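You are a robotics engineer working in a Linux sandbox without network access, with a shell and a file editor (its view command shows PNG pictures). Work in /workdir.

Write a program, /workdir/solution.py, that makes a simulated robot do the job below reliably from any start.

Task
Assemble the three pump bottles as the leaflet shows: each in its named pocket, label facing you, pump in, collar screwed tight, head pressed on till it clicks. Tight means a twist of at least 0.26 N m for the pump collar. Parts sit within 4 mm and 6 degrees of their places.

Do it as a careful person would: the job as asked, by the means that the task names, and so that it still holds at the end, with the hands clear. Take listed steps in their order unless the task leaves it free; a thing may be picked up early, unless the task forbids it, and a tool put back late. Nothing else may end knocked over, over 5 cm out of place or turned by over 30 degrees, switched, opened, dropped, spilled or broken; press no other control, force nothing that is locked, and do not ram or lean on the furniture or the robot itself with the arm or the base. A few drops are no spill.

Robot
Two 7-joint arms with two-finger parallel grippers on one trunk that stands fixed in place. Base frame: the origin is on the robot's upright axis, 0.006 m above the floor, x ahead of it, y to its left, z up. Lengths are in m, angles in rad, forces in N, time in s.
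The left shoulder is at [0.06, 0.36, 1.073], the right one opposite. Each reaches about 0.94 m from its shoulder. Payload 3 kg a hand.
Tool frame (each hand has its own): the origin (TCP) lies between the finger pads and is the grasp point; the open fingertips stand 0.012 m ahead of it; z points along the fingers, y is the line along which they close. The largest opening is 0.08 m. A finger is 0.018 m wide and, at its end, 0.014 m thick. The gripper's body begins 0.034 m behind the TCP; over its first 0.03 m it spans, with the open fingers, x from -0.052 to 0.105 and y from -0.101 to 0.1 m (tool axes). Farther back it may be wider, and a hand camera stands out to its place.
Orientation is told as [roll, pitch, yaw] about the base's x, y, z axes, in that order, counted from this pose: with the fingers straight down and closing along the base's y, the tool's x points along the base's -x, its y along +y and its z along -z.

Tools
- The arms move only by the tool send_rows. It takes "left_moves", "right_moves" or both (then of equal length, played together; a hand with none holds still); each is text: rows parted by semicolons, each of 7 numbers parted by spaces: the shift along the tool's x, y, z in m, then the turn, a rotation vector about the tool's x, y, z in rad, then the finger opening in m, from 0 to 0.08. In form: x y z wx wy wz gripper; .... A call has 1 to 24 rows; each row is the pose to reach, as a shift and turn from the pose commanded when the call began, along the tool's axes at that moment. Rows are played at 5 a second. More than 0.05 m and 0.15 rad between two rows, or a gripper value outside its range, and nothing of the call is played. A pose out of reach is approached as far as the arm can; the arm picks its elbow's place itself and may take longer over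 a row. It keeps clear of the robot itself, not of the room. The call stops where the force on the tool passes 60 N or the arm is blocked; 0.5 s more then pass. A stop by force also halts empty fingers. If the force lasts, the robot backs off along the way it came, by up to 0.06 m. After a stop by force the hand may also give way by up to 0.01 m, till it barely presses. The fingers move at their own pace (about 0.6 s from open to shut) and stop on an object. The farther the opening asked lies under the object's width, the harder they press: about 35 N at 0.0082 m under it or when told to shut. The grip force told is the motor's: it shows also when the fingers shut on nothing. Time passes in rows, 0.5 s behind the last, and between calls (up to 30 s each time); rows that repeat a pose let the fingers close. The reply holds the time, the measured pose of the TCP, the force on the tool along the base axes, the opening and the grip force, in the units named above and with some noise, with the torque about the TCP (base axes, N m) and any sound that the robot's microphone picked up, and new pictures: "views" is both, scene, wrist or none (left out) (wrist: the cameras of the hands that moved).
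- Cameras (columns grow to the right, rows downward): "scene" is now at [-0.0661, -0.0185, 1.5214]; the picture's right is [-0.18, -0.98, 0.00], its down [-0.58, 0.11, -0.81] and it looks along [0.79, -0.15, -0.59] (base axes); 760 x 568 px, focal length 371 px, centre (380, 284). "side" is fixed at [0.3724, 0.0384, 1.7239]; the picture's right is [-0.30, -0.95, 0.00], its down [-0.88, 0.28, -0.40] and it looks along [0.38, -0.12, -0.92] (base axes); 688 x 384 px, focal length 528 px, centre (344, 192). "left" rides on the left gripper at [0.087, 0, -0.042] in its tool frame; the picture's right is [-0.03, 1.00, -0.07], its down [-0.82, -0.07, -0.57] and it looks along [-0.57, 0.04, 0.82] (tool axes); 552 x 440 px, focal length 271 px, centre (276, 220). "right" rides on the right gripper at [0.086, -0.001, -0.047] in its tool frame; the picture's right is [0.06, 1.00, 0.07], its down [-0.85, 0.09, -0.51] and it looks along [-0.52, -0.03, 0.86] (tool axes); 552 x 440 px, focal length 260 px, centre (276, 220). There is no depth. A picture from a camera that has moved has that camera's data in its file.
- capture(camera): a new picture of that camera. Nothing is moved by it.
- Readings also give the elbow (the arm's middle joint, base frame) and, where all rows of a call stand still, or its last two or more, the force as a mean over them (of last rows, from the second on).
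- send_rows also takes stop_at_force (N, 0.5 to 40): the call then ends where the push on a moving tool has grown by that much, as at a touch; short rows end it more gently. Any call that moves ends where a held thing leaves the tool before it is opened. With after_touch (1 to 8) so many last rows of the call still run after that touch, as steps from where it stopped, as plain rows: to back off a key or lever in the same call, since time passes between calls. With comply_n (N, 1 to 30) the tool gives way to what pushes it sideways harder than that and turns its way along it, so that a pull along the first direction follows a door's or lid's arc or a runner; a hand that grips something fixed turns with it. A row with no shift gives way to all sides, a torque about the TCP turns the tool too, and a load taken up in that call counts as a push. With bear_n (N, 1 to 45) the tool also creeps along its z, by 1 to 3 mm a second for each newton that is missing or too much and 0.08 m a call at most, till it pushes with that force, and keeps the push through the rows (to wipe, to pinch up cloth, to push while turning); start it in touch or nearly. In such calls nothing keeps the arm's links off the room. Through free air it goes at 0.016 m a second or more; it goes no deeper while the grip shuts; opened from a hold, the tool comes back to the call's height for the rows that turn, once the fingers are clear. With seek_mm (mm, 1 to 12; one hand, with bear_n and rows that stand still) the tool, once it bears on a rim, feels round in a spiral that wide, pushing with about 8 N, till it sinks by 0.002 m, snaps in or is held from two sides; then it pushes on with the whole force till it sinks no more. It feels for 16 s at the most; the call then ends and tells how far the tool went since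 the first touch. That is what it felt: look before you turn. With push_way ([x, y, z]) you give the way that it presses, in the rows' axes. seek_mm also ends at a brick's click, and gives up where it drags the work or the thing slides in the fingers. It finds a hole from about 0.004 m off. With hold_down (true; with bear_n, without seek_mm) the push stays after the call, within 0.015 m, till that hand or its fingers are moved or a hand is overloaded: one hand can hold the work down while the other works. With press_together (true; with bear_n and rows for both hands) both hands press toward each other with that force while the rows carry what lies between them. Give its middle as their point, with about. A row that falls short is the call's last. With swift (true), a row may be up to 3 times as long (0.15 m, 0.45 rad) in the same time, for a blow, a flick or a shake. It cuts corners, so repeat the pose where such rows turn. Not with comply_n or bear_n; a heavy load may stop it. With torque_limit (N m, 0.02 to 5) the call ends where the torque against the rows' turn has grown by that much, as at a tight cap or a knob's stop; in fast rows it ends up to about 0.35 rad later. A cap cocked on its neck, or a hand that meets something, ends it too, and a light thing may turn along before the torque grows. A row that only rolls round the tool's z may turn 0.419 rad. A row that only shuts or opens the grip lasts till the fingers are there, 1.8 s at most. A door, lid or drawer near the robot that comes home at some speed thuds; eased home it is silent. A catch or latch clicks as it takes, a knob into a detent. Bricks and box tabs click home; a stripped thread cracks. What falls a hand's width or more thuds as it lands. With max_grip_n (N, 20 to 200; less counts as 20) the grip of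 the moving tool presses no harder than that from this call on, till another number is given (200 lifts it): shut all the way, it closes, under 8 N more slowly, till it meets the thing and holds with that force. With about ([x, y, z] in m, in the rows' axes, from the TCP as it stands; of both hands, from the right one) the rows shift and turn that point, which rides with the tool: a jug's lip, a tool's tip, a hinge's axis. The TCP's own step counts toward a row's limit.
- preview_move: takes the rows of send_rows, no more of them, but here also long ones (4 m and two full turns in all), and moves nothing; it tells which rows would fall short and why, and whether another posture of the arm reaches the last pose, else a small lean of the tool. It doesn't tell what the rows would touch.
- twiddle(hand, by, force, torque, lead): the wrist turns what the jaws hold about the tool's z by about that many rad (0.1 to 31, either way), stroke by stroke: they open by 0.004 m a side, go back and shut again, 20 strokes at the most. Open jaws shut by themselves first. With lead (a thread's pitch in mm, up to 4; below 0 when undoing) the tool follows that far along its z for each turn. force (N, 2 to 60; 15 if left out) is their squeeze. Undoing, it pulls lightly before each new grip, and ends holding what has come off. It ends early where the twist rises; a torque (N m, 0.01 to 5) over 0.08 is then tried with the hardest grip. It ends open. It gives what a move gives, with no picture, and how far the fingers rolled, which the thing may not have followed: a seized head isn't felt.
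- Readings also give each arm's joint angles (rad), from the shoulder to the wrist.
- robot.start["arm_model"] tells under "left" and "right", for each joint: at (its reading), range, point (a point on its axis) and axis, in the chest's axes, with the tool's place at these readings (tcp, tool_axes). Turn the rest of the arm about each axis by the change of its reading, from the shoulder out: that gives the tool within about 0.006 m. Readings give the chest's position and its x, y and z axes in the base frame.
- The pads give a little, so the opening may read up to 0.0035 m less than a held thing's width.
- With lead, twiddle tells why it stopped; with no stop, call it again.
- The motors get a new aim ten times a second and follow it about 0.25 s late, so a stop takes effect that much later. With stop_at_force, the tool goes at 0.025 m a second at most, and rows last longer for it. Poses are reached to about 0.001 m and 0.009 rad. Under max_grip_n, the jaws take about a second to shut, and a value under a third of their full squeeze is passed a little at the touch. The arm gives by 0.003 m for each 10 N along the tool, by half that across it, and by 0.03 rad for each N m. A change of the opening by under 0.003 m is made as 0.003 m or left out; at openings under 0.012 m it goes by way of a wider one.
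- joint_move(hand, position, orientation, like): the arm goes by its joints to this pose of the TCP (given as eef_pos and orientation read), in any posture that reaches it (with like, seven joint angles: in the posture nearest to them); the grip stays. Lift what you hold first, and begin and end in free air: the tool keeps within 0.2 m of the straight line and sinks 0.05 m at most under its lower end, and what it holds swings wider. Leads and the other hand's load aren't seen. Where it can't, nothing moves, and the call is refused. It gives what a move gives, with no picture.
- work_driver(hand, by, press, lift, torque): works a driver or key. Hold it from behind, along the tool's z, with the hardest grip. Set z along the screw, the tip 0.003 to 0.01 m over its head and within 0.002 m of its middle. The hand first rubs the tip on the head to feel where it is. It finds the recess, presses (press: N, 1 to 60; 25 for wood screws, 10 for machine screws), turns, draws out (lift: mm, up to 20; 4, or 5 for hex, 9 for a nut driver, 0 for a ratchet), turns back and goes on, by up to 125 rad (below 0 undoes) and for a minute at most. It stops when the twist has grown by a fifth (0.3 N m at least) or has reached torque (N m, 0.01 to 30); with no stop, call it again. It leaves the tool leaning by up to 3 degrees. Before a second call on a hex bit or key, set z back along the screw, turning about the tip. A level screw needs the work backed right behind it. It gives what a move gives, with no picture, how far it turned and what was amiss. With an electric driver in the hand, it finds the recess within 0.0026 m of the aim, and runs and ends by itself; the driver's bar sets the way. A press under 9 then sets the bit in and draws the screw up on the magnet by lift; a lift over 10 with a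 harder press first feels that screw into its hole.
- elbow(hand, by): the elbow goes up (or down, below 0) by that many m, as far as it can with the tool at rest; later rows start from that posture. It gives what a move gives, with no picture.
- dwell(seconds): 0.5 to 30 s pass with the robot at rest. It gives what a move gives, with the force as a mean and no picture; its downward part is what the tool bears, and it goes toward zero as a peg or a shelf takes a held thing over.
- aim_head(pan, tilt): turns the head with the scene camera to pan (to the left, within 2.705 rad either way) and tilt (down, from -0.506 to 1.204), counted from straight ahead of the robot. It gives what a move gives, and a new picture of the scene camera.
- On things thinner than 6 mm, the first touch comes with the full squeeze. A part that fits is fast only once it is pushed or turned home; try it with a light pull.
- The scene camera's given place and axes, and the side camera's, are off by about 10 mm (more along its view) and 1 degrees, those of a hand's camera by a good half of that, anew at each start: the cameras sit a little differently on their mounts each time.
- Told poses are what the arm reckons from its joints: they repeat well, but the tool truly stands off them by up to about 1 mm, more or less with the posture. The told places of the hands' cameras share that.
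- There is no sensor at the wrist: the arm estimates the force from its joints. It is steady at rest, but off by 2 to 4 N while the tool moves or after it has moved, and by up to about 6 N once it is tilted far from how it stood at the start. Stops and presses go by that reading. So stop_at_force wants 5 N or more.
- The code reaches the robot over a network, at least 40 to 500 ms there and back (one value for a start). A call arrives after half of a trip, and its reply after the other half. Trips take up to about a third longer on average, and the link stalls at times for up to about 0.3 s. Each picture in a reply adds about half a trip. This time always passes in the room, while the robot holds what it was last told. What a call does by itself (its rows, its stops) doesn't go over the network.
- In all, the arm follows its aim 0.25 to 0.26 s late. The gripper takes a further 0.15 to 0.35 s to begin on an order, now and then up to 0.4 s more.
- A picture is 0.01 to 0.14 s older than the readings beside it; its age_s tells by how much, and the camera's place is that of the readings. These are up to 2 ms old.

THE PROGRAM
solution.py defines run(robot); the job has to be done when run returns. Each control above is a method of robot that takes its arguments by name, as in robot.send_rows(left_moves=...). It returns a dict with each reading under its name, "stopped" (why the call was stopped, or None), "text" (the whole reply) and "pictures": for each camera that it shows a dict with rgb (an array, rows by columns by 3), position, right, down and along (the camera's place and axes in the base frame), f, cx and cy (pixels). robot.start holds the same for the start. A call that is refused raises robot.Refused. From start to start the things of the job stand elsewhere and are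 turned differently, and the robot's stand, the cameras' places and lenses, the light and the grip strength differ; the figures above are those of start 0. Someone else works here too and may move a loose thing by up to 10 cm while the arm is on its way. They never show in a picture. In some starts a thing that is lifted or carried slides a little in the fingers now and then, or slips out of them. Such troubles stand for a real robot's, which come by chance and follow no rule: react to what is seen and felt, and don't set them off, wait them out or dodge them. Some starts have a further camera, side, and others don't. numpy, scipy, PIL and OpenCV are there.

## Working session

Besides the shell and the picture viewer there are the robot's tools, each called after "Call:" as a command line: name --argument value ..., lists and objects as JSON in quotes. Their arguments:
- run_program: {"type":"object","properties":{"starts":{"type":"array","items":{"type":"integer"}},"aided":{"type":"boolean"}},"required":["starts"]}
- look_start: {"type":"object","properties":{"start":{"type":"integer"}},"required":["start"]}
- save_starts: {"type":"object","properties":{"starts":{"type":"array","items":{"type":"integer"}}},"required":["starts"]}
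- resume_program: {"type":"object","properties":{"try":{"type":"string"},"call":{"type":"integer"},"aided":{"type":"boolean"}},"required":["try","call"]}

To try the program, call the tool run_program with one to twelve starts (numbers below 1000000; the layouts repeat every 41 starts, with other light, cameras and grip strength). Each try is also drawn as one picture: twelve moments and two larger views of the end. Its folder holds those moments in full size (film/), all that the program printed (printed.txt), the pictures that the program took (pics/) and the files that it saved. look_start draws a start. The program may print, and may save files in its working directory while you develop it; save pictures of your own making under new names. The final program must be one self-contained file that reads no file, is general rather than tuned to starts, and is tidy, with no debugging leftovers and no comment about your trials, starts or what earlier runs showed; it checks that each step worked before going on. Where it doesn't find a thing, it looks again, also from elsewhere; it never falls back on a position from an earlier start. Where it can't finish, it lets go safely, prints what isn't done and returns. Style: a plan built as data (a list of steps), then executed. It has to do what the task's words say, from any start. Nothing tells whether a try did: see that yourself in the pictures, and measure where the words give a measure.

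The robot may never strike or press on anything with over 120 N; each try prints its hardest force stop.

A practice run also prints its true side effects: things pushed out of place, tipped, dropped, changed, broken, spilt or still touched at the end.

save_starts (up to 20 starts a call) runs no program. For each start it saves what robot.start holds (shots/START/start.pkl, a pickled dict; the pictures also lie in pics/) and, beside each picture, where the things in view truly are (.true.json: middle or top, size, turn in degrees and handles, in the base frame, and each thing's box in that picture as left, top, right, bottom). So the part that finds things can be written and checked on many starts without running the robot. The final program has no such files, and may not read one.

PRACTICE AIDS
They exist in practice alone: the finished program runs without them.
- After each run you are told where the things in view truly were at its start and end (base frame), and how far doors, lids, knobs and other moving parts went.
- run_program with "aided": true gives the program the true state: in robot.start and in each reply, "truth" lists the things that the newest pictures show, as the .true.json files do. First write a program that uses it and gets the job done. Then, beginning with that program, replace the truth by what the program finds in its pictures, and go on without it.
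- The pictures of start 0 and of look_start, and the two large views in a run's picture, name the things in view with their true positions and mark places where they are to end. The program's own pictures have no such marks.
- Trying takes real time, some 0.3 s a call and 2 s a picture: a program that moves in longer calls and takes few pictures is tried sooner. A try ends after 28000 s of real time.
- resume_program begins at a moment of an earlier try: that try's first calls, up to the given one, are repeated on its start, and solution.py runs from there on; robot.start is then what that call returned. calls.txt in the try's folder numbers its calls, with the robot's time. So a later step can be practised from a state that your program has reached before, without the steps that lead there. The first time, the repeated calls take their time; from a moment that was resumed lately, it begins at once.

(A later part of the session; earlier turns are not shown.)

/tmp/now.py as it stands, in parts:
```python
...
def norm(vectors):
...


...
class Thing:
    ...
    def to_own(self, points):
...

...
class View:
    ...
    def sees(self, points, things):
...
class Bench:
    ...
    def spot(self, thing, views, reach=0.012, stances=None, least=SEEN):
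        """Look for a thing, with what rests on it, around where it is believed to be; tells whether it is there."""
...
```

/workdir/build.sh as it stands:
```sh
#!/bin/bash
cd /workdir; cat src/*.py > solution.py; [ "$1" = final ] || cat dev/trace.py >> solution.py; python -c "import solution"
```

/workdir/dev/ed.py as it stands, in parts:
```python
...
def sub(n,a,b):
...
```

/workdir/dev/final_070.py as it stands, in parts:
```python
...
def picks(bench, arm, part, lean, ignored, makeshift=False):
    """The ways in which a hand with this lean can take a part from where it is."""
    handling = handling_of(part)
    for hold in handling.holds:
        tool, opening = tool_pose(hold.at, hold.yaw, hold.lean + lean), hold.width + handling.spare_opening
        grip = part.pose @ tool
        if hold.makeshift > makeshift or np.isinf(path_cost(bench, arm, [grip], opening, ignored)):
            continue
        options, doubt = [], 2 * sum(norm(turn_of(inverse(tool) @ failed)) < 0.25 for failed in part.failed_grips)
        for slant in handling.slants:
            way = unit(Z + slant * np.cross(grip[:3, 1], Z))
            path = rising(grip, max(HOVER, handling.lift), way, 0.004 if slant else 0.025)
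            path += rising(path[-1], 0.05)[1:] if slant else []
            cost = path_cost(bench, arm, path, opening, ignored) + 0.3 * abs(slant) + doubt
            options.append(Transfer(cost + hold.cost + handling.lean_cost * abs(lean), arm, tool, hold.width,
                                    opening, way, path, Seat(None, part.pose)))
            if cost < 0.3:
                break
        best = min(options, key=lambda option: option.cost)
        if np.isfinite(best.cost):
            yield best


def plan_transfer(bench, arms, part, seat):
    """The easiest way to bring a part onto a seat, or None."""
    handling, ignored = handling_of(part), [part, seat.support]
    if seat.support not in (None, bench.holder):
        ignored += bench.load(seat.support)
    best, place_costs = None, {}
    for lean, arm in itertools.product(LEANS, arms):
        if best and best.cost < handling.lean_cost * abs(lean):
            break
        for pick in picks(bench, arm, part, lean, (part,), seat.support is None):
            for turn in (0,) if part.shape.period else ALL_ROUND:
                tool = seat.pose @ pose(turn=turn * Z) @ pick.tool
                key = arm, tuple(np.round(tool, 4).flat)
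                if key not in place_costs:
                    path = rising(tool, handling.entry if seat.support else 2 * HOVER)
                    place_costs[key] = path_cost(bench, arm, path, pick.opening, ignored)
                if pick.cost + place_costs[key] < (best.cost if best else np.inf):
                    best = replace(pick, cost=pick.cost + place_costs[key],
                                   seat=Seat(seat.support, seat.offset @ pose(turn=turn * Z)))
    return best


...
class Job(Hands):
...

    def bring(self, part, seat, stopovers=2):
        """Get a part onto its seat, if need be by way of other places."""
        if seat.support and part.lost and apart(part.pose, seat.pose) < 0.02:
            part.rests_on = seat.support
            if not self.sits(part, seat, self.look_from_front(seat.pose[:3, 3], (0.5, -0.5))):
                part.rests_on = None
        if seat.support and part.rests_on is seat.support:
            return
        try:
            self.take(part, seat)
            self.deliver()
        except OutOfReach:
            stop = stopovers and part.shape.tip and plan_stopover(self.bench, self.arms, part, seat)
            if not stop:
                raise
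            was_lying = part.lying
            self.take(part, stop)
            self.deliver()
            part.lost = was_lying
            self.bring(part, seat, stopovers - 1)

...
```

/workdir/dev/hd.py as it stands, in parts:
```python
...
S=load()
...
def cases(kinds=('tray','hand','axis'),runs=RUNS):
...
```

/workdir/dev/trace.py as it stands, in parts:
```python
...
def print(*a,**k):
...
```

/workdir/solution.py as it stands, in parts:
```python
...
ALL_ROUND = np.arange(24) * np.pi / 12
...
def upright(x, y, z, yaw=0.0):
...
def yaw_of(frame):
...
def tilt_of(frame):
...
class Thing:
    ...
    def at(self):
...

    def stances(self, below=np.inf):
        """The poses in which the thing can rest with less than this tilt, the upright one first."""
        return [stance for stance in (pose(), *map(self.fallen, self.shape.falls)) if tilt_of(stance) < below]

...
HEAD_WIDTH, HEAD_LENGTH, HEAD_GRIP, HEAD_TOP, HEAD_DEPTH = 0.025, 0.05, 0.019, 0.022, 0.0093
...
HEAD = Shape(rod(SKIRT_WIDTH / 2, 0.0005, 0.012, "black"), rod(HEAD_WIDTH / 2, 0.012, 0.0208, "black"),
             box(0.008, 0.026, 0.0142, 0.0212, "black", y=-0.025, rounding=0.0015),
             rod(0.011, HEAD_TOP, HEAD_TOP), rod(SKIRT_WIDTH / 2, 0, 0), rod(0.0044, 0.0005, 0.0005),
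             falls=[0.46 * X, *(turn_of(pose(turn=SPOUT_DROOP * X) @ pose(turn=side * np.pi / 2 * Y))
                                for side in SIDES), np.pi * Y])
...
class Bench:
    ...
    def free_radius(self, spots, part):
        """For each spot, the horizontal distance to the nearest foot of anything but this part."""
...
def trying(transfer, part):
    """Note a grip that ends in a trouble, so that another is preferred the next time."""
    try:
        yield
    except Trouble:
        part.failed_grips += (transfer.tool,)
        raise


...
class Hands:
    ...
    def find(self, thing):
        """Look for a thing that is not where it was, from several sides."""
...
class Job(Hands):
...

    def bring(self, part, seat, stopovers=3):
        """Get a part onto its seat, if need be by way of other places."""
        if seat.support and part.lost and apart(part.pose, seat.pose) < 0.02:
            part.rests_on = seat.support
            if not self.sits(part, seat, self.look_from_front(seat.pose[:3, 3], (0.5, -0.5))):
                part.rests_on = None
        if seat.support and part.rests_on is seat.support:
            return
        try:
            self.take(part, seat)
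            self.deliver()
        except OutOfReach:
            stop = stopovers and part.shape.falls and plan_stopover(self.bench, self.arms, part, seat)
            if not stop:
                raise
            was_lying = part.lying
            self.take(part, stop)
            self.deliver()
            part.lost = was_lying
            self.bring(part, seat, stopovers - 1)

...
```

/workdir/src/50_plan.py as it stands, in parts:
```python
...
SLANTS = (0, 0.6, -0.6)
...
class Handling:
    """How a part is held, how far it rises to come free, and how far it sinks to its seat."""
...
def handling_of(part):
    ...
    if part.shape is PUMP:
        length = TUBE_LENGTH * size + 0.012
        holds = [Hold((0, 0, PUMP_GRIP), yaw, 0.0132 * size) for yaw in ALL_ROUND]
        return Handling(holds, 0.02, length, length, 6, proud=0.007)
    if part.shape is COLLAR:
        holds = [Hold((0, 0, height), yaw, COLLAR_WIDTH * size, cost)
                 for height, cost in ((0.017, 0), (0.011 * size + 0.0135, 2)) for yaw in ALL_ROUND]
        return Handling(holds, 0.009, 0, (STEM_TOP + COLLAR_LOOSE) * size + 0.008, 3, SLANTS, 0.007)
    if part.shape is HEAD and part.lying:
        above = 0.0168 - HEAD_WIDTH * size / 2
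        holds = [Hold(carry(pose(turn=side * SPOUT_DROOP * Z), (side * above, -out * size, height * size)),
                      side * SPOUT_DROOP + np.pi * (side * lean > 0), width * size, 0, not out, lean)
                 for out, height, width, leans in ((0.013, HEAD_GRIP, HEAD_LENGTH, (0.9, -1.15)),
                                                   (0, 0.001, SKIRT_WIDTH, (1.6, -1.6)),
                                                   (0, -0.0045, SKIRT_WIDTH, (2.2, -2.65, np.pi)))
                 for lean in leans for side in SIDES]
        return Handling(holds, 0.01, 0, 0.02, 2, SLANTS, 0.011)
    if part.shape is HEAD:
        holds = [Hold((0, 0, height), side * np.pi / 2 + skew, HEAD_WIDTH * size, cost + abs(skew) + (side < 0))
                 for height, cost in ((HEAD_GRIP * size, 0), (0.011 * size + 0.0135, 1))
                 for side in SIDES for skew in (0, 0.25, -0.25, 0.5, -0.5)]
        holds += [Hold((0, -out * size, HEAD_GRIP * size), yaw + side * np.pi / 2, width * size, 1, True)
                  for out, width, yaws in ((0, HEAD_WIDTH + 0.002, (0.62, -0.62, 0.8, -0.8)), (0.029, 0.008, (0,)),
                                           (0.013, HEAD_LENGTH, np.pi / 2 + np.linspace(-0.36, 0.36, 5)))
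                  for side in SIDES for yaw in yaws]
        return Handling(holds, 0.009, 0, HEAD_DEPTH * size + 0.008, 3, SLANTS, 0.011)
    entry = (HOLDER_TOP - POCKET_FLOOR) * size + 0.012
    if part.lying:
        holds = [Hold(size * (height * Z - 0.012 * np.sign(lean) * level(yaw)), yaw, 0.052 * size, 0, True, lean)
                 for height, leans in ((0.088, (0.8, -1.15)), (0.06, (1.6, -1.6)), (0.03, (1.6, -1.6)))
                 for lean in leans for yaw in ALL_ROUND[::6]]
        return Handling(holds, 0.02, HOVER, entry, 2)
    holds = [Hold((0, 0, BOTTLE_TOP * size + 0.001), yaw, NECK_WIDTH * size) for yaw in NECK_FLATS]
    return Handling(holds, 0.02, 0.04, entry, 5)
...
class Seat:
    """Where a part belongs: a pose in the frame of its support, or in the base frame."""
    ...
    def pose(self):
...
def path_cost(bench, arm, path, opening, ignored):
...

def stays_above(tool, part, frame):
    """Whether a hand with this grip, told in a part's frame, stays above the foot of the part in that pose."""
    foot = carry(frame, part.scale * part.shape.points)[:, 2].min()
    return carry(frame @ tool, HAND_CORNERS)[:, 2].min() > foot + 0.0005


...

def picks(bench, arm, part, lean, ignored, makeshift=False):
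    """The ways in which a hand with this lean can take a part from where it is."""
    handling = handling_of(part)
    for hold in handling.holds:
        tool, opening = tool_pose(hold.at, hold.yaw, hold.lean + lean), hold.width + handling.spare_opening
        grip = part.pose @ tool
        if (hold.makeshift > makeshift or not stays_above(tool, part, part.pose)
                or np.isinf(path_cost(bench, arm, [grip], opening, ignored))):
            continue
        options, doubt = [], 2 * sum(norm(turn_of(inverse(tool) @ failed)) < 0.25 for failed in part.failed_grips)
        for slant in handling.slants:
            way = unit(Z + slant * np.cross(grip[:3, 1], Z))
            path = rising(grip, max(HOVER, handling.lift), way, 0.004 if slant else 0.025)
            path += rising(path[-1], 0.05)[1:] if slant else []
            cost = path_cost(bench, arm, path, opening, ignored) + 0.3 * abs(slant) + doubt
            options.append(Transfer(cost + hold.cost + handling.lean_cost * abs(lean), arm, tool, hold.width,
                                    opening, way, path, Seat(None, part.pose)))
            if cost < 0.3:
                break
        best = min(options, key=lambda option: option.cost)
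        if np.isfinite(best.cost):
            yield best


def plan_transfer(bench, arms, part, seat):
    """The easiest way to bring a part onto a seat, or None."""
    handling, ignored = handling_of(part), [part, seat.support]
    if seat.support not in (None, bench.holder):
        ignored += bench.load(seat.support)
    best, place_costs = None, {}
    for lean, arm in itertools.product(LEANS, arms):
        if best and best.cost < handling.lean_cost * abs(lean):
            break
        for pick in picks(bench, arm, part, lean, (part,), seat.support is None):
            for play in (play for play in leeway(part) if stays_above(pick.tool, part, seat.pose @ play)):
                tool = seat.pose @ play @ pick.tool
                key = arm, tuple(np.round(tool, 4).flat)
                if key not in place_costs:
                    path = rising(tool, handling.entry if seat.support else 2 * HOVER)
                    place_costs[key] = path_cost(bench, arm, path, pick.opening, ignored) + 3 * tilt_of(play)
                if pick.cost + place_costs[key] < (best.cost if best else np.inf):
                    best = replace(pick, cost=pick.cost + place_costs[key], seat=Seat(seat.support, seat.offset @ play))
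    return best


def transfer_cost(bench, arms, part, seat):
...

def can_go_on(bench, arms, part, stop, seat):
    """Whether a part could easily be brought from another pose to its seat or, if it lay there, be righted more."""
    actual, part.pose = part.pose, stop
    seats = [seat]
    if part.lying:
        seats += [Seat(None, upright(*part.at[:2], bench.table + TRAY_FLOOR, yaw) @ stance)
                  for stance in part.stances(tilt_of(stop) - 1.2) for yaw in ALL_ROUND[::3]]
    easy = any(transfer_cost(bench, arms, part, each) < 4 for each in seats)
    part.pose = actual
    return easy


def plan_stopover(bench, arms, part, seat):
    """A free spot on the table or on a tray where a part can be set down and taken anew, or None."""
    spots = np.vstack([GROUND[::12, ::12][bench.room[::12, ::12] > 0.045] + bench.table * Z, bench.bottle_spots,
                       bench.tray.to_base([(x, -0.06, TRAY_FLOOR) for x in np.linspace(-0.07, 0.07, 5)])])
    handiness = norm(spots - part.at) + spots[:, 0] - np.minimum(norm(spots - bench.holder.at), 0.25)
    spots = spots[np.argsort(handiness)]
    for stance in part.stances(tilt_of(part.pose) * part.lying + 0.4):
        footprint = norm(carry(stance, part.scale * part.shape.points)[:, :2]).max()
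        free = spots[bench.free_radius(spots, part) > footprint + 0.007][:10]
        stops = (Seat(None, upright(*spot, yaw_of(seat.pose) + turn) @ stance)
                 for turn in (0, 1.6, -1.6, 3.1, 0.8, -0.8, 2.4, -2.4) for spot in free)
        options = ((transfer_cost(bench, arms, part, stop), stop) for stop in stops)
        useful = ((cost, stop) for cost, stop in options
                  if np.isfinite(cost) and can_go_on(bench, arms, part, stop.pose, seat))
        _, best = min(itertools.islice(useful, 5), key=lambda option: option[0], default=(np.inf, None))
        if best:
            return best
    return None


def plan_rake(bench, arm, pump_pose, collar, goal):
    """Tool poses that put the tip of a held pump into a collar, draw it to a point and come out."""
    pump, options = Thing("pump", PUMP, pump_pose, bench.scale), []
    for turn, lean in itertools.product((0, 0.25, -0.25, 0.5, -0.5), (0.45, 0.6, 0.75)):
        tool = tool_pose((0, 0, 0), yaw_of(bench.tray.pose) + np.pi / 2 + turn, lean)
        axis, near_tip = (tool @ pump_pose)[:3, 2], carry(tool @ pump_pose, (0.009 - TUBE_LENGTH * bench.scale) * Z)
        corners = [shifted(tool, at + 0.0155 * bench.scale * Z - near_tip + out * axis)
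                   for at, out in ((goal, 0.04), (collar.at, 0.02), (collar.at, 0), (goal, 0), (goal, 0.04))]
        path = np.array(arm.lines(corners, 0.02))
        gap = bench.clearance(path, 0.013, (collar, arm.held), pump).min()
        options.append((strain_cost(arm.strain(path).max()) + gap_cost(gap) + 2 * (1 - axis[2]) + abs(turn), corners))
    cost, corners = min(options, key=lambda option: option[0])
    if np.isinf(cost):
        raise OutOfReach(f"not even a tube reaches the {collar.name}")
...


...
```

```bash
cd /workdir/dev && cp ../src/50_plan.py 50_plan_righting.py && cat ed.py && python - <<'EOF'
from ed import *
s=open('/workdir/src/50_plan.py').read()
def cut(a,b,new):
    global s
    i=s.index(a); j=s.index(b,i); s=s[:i]+new+s[j:]
cut('    if part.shape is HEAD and part.lying:','    if part.shape is HEAD:\n','')
s=s.replace('return Handling(holds, 0.009, 0, HEAD_DEPTH * size + 0.008, 3, SLANTS, 0.011)','return Handling([] if part.lying else holds, 0.009, 0, HEAD_DEPTH * size + 0.008, 3, SLANTS, 0.011)')
cut('def stays_above','def picks','')
cut('        if (hold.makeshift > makeshift or not stays','            continue','        if hold.makeshift > makeshift or np.isinf(path_cost(bench, arm, [grip], opening, ignored)):\n')
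cut('            for play in (play','                key =','''            for turn in (0,) if part.shape.period else ALL_ROUND:
                tool = seat.pose @ pose(turn=turn * Z) @ pick.tool
''')
s=s.replace(' + 3 * tilt_of(play)','')
s=s.replace('''best = replace(pick, cost=pick.cost + place_costs[key], seat=Seat(seat.support, seat.offset @ play))''','''best = replace(pick, cost=pick.cost + place_costs[key],
                                   seat=Seat(seat.support, seat.offset @ pose(turn=turn * Z)))''')
cut('def can_go_on','def plan_stopover','''def can_go_on(bench, arms, part, stop, seat):
    """Whether a part could easily be brought from another pose to its seat or, if it lay there, be stood up."""
    actual, part.pose = part.pose, stop
    seats = [Seat(None, upright(*part.at[:2], bench.table, yaw)) for yaw in ALL_ROUND[::3]] if part.lying else [seat]
    easy = any(transfer_cost(bench, arms, part, each) < 4 for each in seats)
    part.pose = actual
    return easy


''')
cut('    for stance in part.stances(tilt_of','def plan_rake','''    for stance, radius in zip(part.stances()[:1 + part.lying], (0.044, 0.075)):
        free = spots[bench.free_radius(spots, part) > radius][:10]
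        transfers = (plan_transfer(bench, arms, part, Seat(None, upright(*spot, yaw_of(seat.pose) + turn) @ stance))
                     for turn in (0, 1.6, -1.6, 3.1, 0.8, -0.8, 2.4, -2.4) for spot in free)
        useful = (each for each in transfers if each and can_go_on(bench, arms, part, each.seat.pose, seat))
        best = min(itertools.islice(useful, 5), key=lambda transfer: transfer.cost, default=None)
        if best:
            return best.seat
    return None


''')
open('/workdir/src/50_plan.py','w').write(s)
sub('15','''    def stances(self, below=np.inf):
        """The poses in which the thing can rest with less than this tilt, the upright one first."""
        return [stance for stance in (pose(), *map(self.fallen, self.shape.falls)) if tilt_of(stance) < below]''','''    def stances(self):
        """The poses in which the thing can rest, the upright one first."""
        return [pose(), *map(self.fallen, self.shape.falls)]''')
sub('70','stopovers=3','stopovers=2')
EOF
cd .. && ./build.sh final && python dev/lint.py; diff dev/final_070.py solution.py | grep -c '^[<>]'; diff dev/final_070.py solution.py | tail -50; cat src/30_vision.py
```

```text
import glob
def path(n): return glob.glob(f'/workdir/src/*{n}*.py')[0]
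def sub(n,a,b):
    p=path(n); s=open(p).read(); assert s.count(a)==1,(p,a,s.count(a)); open(p,'w').write(s.replace(a,b))
def between(n,a,b,new):
    p=path(n); s=open(p).read(); i=s.index(a); j=s.index(b,i+1) if b else len(s); open(p,'w').write(s[:i]+new+s[j:])
lines 2013 long []
unused ['run']
[1394]
63
>         heading, sightings = np.arctan2(-head.pose[0, 1], head.pose[1, 1]), []
>         for stance in head.stances():
974c982
<             poses = [upright(*head.to_base(HEAD_GRIP * Z)[:2], floor, yaw_of(head.pose) + turn) @ stance
---
>             poses = [upright(*head.to_base(HEAD_GRIP * Z)[:2], floor, heading + turn) @ stance
978c986
<         return max(sightings, key=lambda seen: seen.agreement - 0.12 * tilt_of(seen.pose))
---
>         return max(sightings, key=lambda seen: seen.agreement + (0.04 if seen.lying else -0.11 * tilt_of(seen.pose)))
986,987c994,995
<         fallen = [[middle @ upright(0, 0, floor, yaw) @ thing.tipped(share) for yaw in np.arange(0, 2 * np.pi, 0.18)]
<                   for floor, share in ((0.003, 1), (HOLDER_TOP, 1), (0.003, 0.75)) if thing.shape.tip]
---
>         fallen = [[middle @ upright(0, 0, floor, yaw) @ thing.fallen(share * fall) for yaw in np.arange(35) * 0.18]
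>                   for floor, share in ((0.003, 1), (HOLDER_TOP, 1), (0.003, 0.75)) for fall in thing.shape.falls[:1]]
1126c1134
<                                            (0.013, 0.05, np.pi / 2 + np.linspace(-0.36, 0.36, 5)))
---
>                                            (0.013, HEAD_LENGTH, np.pi / 2 + np.linspace(-0.36, 0.36, 5)))
1128c1136
<         return Handling(holds, 0.009, 0, HEAD_DEPTH * size + 0.008, 3, SLANTS, 0.011)
---
>         return Handling([] if part.lying else holds, 0.009, 0, HEAD_DEPTH * size + 0.008, 3, SLANTS, 0.011)
1228a1237,1240
> def transfer_cost(bench, arms, part, seat):
>     return getattr(plan_transfer(bench, arms, part, seat), "cost", np.inf)
> 
> 
1233c1245
<     easy = any(getattr(plan_transfer(bench, arms, part, each), "cost", np.inf) < 4 for each in seats)
---
>     easy = any(transfer_cost(bench, arms, part, each) < 4 for each in seats)
1244c1256
<     for stance, radius in [(pose(), 0.044), (part.tipped(), 0.075)][:1 + part.lying]:
---
>     for stance, radius in zip(part.stances()[:1 + part.lying], (0.044, 0.075)):
1482c1494,1495
<         raise Trouble(f"the {part.name} does not stay in its place")
---
>         with trying(transfer, part):
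>             raise Trouble(f"the {part.name} does not stay in its place")
1743c1756
<             stop = stopovers and part.shape.tip and plan_stopover(self.bench, self.arms, part, seat)
---
>             stop = stopovers and part.shape.falls and plan_stopover(self.bench, self.arms, part, seat)
1774c1787
<             costs = {part: getattr(plan_transfer(bench, self.arms, part, seat), "cost", np.inf)
---
>             costs = {part: transfer_cost(bench, self.arms, part, seat)


# ---------------------------------------------------------------- pictures

TABLE_GREEN = np.float32([108, 126, 100])


def ramp(values, none, full):
    return np.clip((values - none) / (full - none), 0, 1)


def tints(colours):
    """How much redder and how much bluer than green the colours are, and how light."""
    red, green, blue = np.moveaxis(np.log((np.maximum(colours, 0) + 8) / 108), -1, 0)
    return red - green, blue - green, np.maximum(np.maximum(red, green), blue)


def paints_of(colours):
    """How much the colours look like each of the paints; a difference of 1 is a clear one."""
    red, blue, light = tints(colours)
    lit, brown = ramp(light, -1.0, -0.25), ramp(red + 0.25 * blue, 0.25, 0.5)
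    likeness = {"plain": 0 * lit, "black": -light / 0.7, "brown": brown,
                "pale": lit * ramp(red, -0.15, -0.03) * ramp(np.hypot(red, blue), 0.55, 0.25),
                "wood": lit * ramp(red, 0.0, 0.12) * ramp(red - blue, 0.25, 0.5),
                "brass": (1 - brown) * ramp(red, -0.15, 0.0) * ramp(blue, -0.35, -1.0),
                "green": ramp(red, -0.2, -0.42) * ramp(blue, 0.0, -0.15),
                "blue": ramp(red, 0.05, -0.2) * ramp(blue, 0.0, 0.3)}
    return np.stack([likeness[paint] for paint in PAINTS], axis=-1)


def table_colour(image):
    """The colour of the table, which is the greenest large thing in an overview."""
    red, _, light = tints(image)
    lit = light > np.percentile(light, 30)
    return np.median(image[lit & (red < np.percentile(red[lit], 20))], axis=0)


def edge_directions(image):
    """At each pixel, the direction across the edge as a doubled angle; its length tells how clear it is."""
    across, down = (cv2.Sobel(np.sqrt(image + 10), -1, *order) for order in ((1, 0), (0, 1)))
    cosine, sine, energy = (cv2.GaussianBlur(product.sum(axis=2), (0, 0), 0.8)
                            for product in (across ** 2 - down ** 2, 2 * across * down, across ** 2 + down ** 2))
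    return (cosine + 1j * sine) / (energy + np.percentile(energy, 40) + 1e-3)


class View:
    """A picture of a hand camera, and where it was taken."""

    def __init__(self, arm, picture):
        self.arm = arm
        self.tool = camera_pose(picture) @ inverse(arm.told_mount)
        self.focal, self.middle = picture["f"], np.array([picture["cx"], picture["cy"]]) - 0.5
        self.image = cv2.GaussianBlur(np.float32(picture["rgb"]), (0, 0), 0.7)
        if arm.balance is None:
            arm.balance = TABLE_GREEN / table_colour(self.image)
        self.image *= arm.balance
        self.clear = np.pad(np.ones(self.image.shape[:2], np.uint8)[3:-3, 3:-3], 3)
        for prism in fingers_at(round(arm.width, 3)):
            pixels = self.project(carry(self.tool, prism.centre + 1.12 * (prism.edges["point"] - prism.centre)))
            cv2.fillConvexPoly(self.clear, cv2.convexHull(np.int32(pixels)), 0)
        self.paints = np.where(self.clear[..., None], paints_of(self.image), np.nan).astype(np.float32)
        self.directions = edge_directions(self.image)

    @property
    def camera(self):
        return self.tool @ self.arm.mount

    @property
    def eye(self):
        return self.camera[:3, 3]

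    def project(self, points):
        local = carry(inverse(self.camera), points)
        return self.focal * local[..., :2] / np.maximum(local[..., 2:], 1e-3) + self.middle

    def cells(self, pixels):
        """Row and column of pixels; those outside the picture fall on its masked border."""
        return tuple(np.clip(pixels[..., 1 - axis] + 0.5, 0, size - 1).astype(int)
                     for axis, size in enumerate(self.clear.shape))

    def colours(self, points):
        return self.image[self.cells(self.project(points))]

    def sees(self, points, things):
        seen, eye = self.clear[self.cells(self.project(points))] > 0, self.eye
        for thing in things:
            if seen.any():
                seen[seen] = ~thing.hides(eye, points[seen])
        return seen

    def edges(self, thing, things):
        """The part of a thing's outline that is in view."""
        edges = thing.outline(self.eye)
        return edges[self.sees(edges["point"], [other for other in things if other.name != thing.name])]

    def across(self, points, directions):
        """Pixels of points on edges, and the picture's directions across the edges."""
        pixels = self.project(points)
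        return pixels, unit(self.project(points + 1e-4 * directions) - pixels)[..., ::-1] * (1, -1)

    def nearest_steps(self, pixels, normals, spread):
        """How far along each normal the likeliest step of colour lies, and how clear it is."""
        offsets = np.arange(-np.ceil(2.5 * spread) - 1.5, np.ceil(2.5 * spread) + 1.6, 0.5)
        profiles = cv2.remap(self.image, np.float32(pixels[:, None] + offsets[:, None] * normals[:, None]), None,
                             cv2.INTER_CUBIC, borderMode=cv2.BORDER_REPLICATE)
        slopes = norm(profiles[:, 2:] - profiles[:, :-2]) / np.sqrt(4 * profiles.mean(axis=(1, 2)) + 40)[:, None]
        before, peak, after = slopes[:, :-2], slopes[:, 1:-1], slopes[:, 2:]
        places = offsets[2:-2] + 0.25 * (after - before) / np.maximum(2 * peak - before - after, 1e-6)
        merit = np.where((peak >= before) & (peak > after), peak * np.exp(-0.5 * (offsets[2:-2] / spread) ** 2), 0)
        best = np.arange(len(pixels)), merit.argmax(axis=1)
        return np.where(merit[best] > 0, places[best], 0), merit[best] ** 2 / (merit[best] ** 2 + 1)

    def contrasts(self, edges, shifts=np.zeros(3), narrow=1.0):
        """For shifted edges, how much more of their paint lies just inside them than just outside."""
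        outward = narrow * edges["margin"][:, None] * unit(np.cross(edges["direction"], self.eye - edges["point"]))
        inner, outer = (self.paints[(*self.cells(self.project(edges["point"] + side * outward + shifts[..., None, :])),
                                     edges["paint"])] for side in SIDES)
        return np.clip(np.nan_to_num(inner - outer), -1, 1)


def fit(moving, views, things, slack, shared=(0, 0), mounts=(0, 0), spreads=(4, 3, 2, 1.5, 1, 1), guides=None):
    """Move things till their outlines lie on the pictures' edges, or on those of their guides.

    The columns of slack are the shifts and turns by which each may be off; shared tells the same for
    their common height and scale, and mounts for the cameras' shift and turn on the hands.
    """
    arms = list(dict.fromkeys(view.arm for view in views))
    slacks = linalg.block_diag(*shared, *[slack] * len(moving), *np.tile(np.repeat(mounts, 3), len(arms)))
    gone = np.linalg.pinv(slacks) @ np.concatenate([np.zeros(2 + 6 * len(moving)), *(arm.mount_error for arm in arms)])
    outlines, first_cameras = {}, {view: view.camera for view in views}
    for count, spread in enumerate(spreads):
        matrix, pull = np.eye(len(slacks)), -gone
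        for thing, view in guides or itertools.product(moving, views):
            if count % 3 == 0:
                edges = view.edges(thing, things)
                outlines[thing, view] = thing.to_own(edges["point"]), edges["direction"]
            own_points, directions = outlines[thing, view]
            if len(own_points) < 6:
                continue
            points, camera = thing.to_base(own_points), view.camera
            pixels, normals = view.across(points, directions)
            if guides:
                aims = carry(camera @ inverse(first_cameras[view]), guides[thing, view].to_base(own_points))
                misses, weights = dot(view.project(aims) - pixels, normals), 1
            else:
                misses, weights = view.nearest_steps(pixels, normals, spread)
            local, levers = carry(inverse(camera), points), points - thing.at
            seen_rate = np.column_stack([view.focal * normals, dot(view.middle - pixels, normals)]) / local[:, 2:]
            rate = seen_rate @ camera[:3, :3].T
            first, mount = 2 + 6 * moving.index(thing), 2 + 6 * (len(moving) + arms.index(view.arm))
            columns = np.r_[0:2, first:first + 6, mount:mount + 6]
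            rates = np.column_stack([rate[:, 2], dot(rate, levers), rate, np.cross(levers, rate),
                                     -seen_rate, -np.cross(local, seen_rate)]) @ slacks[np.ix_(columns, columns)]
            weights = weights / (0.25 * spread ** 2 + misses ** 2)
            matrix[np.ix_(columns, columns)] += (rates.T * weights) @ rates
            pull[columns] += (rates.T * weights) @ misses
        step = np.linalg.solve(matrix, pull)
        gone, change = gone + step, slacks @ step
        twists = change[2:].reshape(-1, 6)
        for thing, twist in zip(moving, twists):
            thing.pose = pose(thing.at + twist[:3] + change[0] * Z, twist[3:]) @ shifted(thing.pose, -thing.at)
            thing.scale *= 1 + change[1]
        for arm, twist in zip(arms, twists[len(moving):]):
            arm.mount_error = arm.mount_error + twist


def agreement(thing, views, things, by_paint=0.25):
    """How well the pictures show a thing at its pose, from 0 to 1, by its edges and by its paints."""
    matches, contrasts = [], []
    for view in views:
        edges = view.edges(thing, things)
        pixels, normals = view.across(edges["point"], edges["direction"])
        matches.extend((view.directions[view.cells(pixels)] * (normals @ (1, -1j)) ** 2).real)
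        contrasts.extend(view.contrasts(edges[edges["paint"] > 0], narrow=0.6))
    match, contrast = (max(sum(values), 0) / (len(values) + 5) for values in (matches, contrasts))
    if thing.shape is HEAD:
        contrast = max(contrast, 0.23)  # Its gloss can make it lighter than a dark background.
    return match ** (1 - by_paint) * contrast ** by_paint


def fitted(thing, frame, views, things, slack):
    """The sighting of a thing that begins with a guess at its pose."""
    seen = replace(thing, pose=frame)
    fit([seen], views, things, slack, spreads=(6, 5, 4, 3, 3, 2, 1.5, 1, 1))
    seen.agreement = agreement(seen, views, things)
    return seen


def best_first(sightings):
    return sorted(sightings, key=lambda seen: -seen.agreement)


def search(thing, views, things, stances, reach, slack, tries=3):
    """Sightings of a thing within a horizontal reach of some poses, the best first."""
    count = int(np.ceil(reach / thing.shape.grain))
    steps = thing.shape.grain * np.arange(-count, count + 1)
    shifts = steps[:, None, None] * X + steps[:, None] * Y
    strips = np.array_split(np.arange(len(steps)), int(np.ceil(reach / 0.08)))
    scores = np.zeros((len(stances), len(steps), len(steps)))
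    for (index, stance), view, rows, columns in itertools.product(enumerate(stances), views, strips, strips):
        tile = np.ix_(rows, columns)
        middle = shifts[tile].mean(axis=(0, 1))
        edges = replace(thing, pose=shifted(stance, middle)).outline(view.eye)
        edges = edges[edges["paint"] > 0]
        edges = edges[np.linspace(0, len(edges) - 1, 40).astype(int)]
        scores[index][tile] += view.contrasts(edges, shifts[tile] - middle).mean(axis=-1)
    best = scores.max(axis=0)
    peaks = np.argwhere((best == ndimage.maximum_filter(best, 5)) & (best > 0.25 * best.max()))
    sightings = []
    for peak in sorted(peaks, key=lambda peak: -best[tuple(peak)])[:tries]:
        around = norm(shifts - shifts[tuple(peak)]) < 2 * thing.shape.grain
        nearby = scores[:, around]
        guesses = [shifted(stances[index], shifts[around][nearby[index].argmax()])
                   for index in np.argsort(-nearby.max(axis=1))[:6]]
        sightings.append(best_first(fitted(thing, guess, views, things, slack) for guess in guesses)[0])
    return best_first(sightings)
```

```bash
cd /workdir/dev && cat hd.py; ls /tmp/*.pkl | head -20; ls ../runs/*/snaps.pkl | wc -l
```

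```text
"""head dataset"""
import re,glob,rp,json
from lib import *
S=load()
RUNS=[f.split('/')[3] for f in sorted(glob.glob('/workdir/runs/*/snaps.pkl')) if f.split('/')[3][:3] in('047','055','060','062','072')]
def cases(kinds=('tray','hand','axis'),runs=RUNS):
    for a in runs:
        d,sn=rp.snaps(a); L=open(d+'/trace.txt').read().split('\n')
        for i,l in enumerate(L):
            m=re.match(r'(\d+) PIC',l)
            if not m or int(m[1]) not in sn: continue
            for kind,pat,j in(('tray',r'\s+spot (\w+ head) True',1),('hand',r'\s+inhand (\w+ head)',1),('axis',r'\s+axis (\w+ head)',2)):
                h=re.match(pat,L[i+j]) if i+j<len(L) else None
                if h and kind in kinds and (kind!='tray' or 'approach' in l and 'find' not in l):
                    try: B,v=rp.scene(S,d,0,sn[int(m[1])])
                    except Exception as e: continue
                    yield kind,f'{a[-3:]}:{m[1]}',B,B.named(h[1]),v
/tmp/R.pkl
/tmp/col.pkl
/tmp/p1.pkl
/tmp/p2.pkl
/tmp/places.pkl
67
```

```bash
cd /workdir/dev && cat > z19.py <<'EOF'
"""false positives: a head believed where there is none"""
from hd import *
import sys
rng=np.random.default_rng(int(sys.argv[1])); res=[]; tru=[]
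for k,(kind,tag,B,h,v) in enumerate(cases(('tray',))):
    if k%2!=int(sys.argv[1]): continue
    p=h.pose; B.spot(h,[v]); tru.append(h.agreement); 
    if S.tilt_of(h.pose)>.1: print('tilt',tag,S.tilt_of(h.pose))
    ghost=S.Thing('ghost head',S.HEAD,p,h.scale); B.things.append(ghost); n=0
    for _ in range(60):
        at=p[:3,3]+np.append(rng.uniform(-.07,.07,2),0); o=B.tray.to_own(at)
        if abs(o[0])>.115 or not -.095<o[1]<.04 or B.free_radius(at[None],ghost)[0]<.015 or min(S.norm(t.at-at) for t in B.things if t.kind=='head' and t is not ghost)<.05 or not v.sees((at+.02*S.Z)[None],B.things[:-1]).all(): continue
        ghost.pose=S.upright(*at,rng.uniform(-3,3)); ok=B.spot(ghost,[v]); res.append((ok,ghost.agreement,S.tilt_of(ghost.pose))); n+=1
        if ok: print(tag,'%.2f tilt %.2f'%res[-1][1:],o.round(3),flush=True)
        if n==2: break
r=np.array(res); print(len(r),'fp',r[:,0].sum(),np.percentile(r[:,1],(10,50,90,100)).round(2),'true',np.sort(tru)[:10].round(2))
EOF
(timeout 560 python z19.py 0 > /tmp/a0 2>&1 &  timeout 560 python z19.py 1 > /tmp/a1 2>&1; wait); cat /tmp/a0 /tmp/a1 | tail -70
```

```text
306:477 0.46 tilt 0.46 [-0.014  0.013  0.005]
307:487 0.50 tilt 1.57 [ 0.03  -0.035  0.005]
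308:480 0.43 tilt 1.57 [-0.02  -0.075  0.005]
108 fp 3.0 [0.13 0.2  0.28 0.5 ] true [0.57 0.6  0.61 0.65 0.66 0.67 0.67 0.68 0.69 0.69]
106 fp 0.0 [0.14 0.19 0.28 0.41] true [0.62 0.66 0.67 0.67 0.67 0.69 0.7  0.7  0.7  0.71]
```

```bash
cd /workdir/dev && python - <<'EOF'
from ed import *
sub('60','''    """Note a grip that ends in a trouble, so that another is preferred the next time."""
    try:
        yield
    except Trouble:
        part.failed_grips += (transfer.tool,)
''','''    """Note a grip that fails, so that another is preferred; if it shuts on nothing, the part is looked for."""
    try:
        yield
    except Trouble:
        part.failed_grips += (transfer.tool,)
        part.lost |= transfer.arm.width < 0.002
''')
sub('70','''            if not stop:
                raise
''','''            if not stop:
                if tilt_of(part.pose) > 0.1:
                    self.find(part)
                raise
''')
EOF
cd .. && ./build.sh final && python dev/lint.py; cp solution.py dev/final_074.py
```

```text
lines 2016 long []
unused ['run']
[1394]
```

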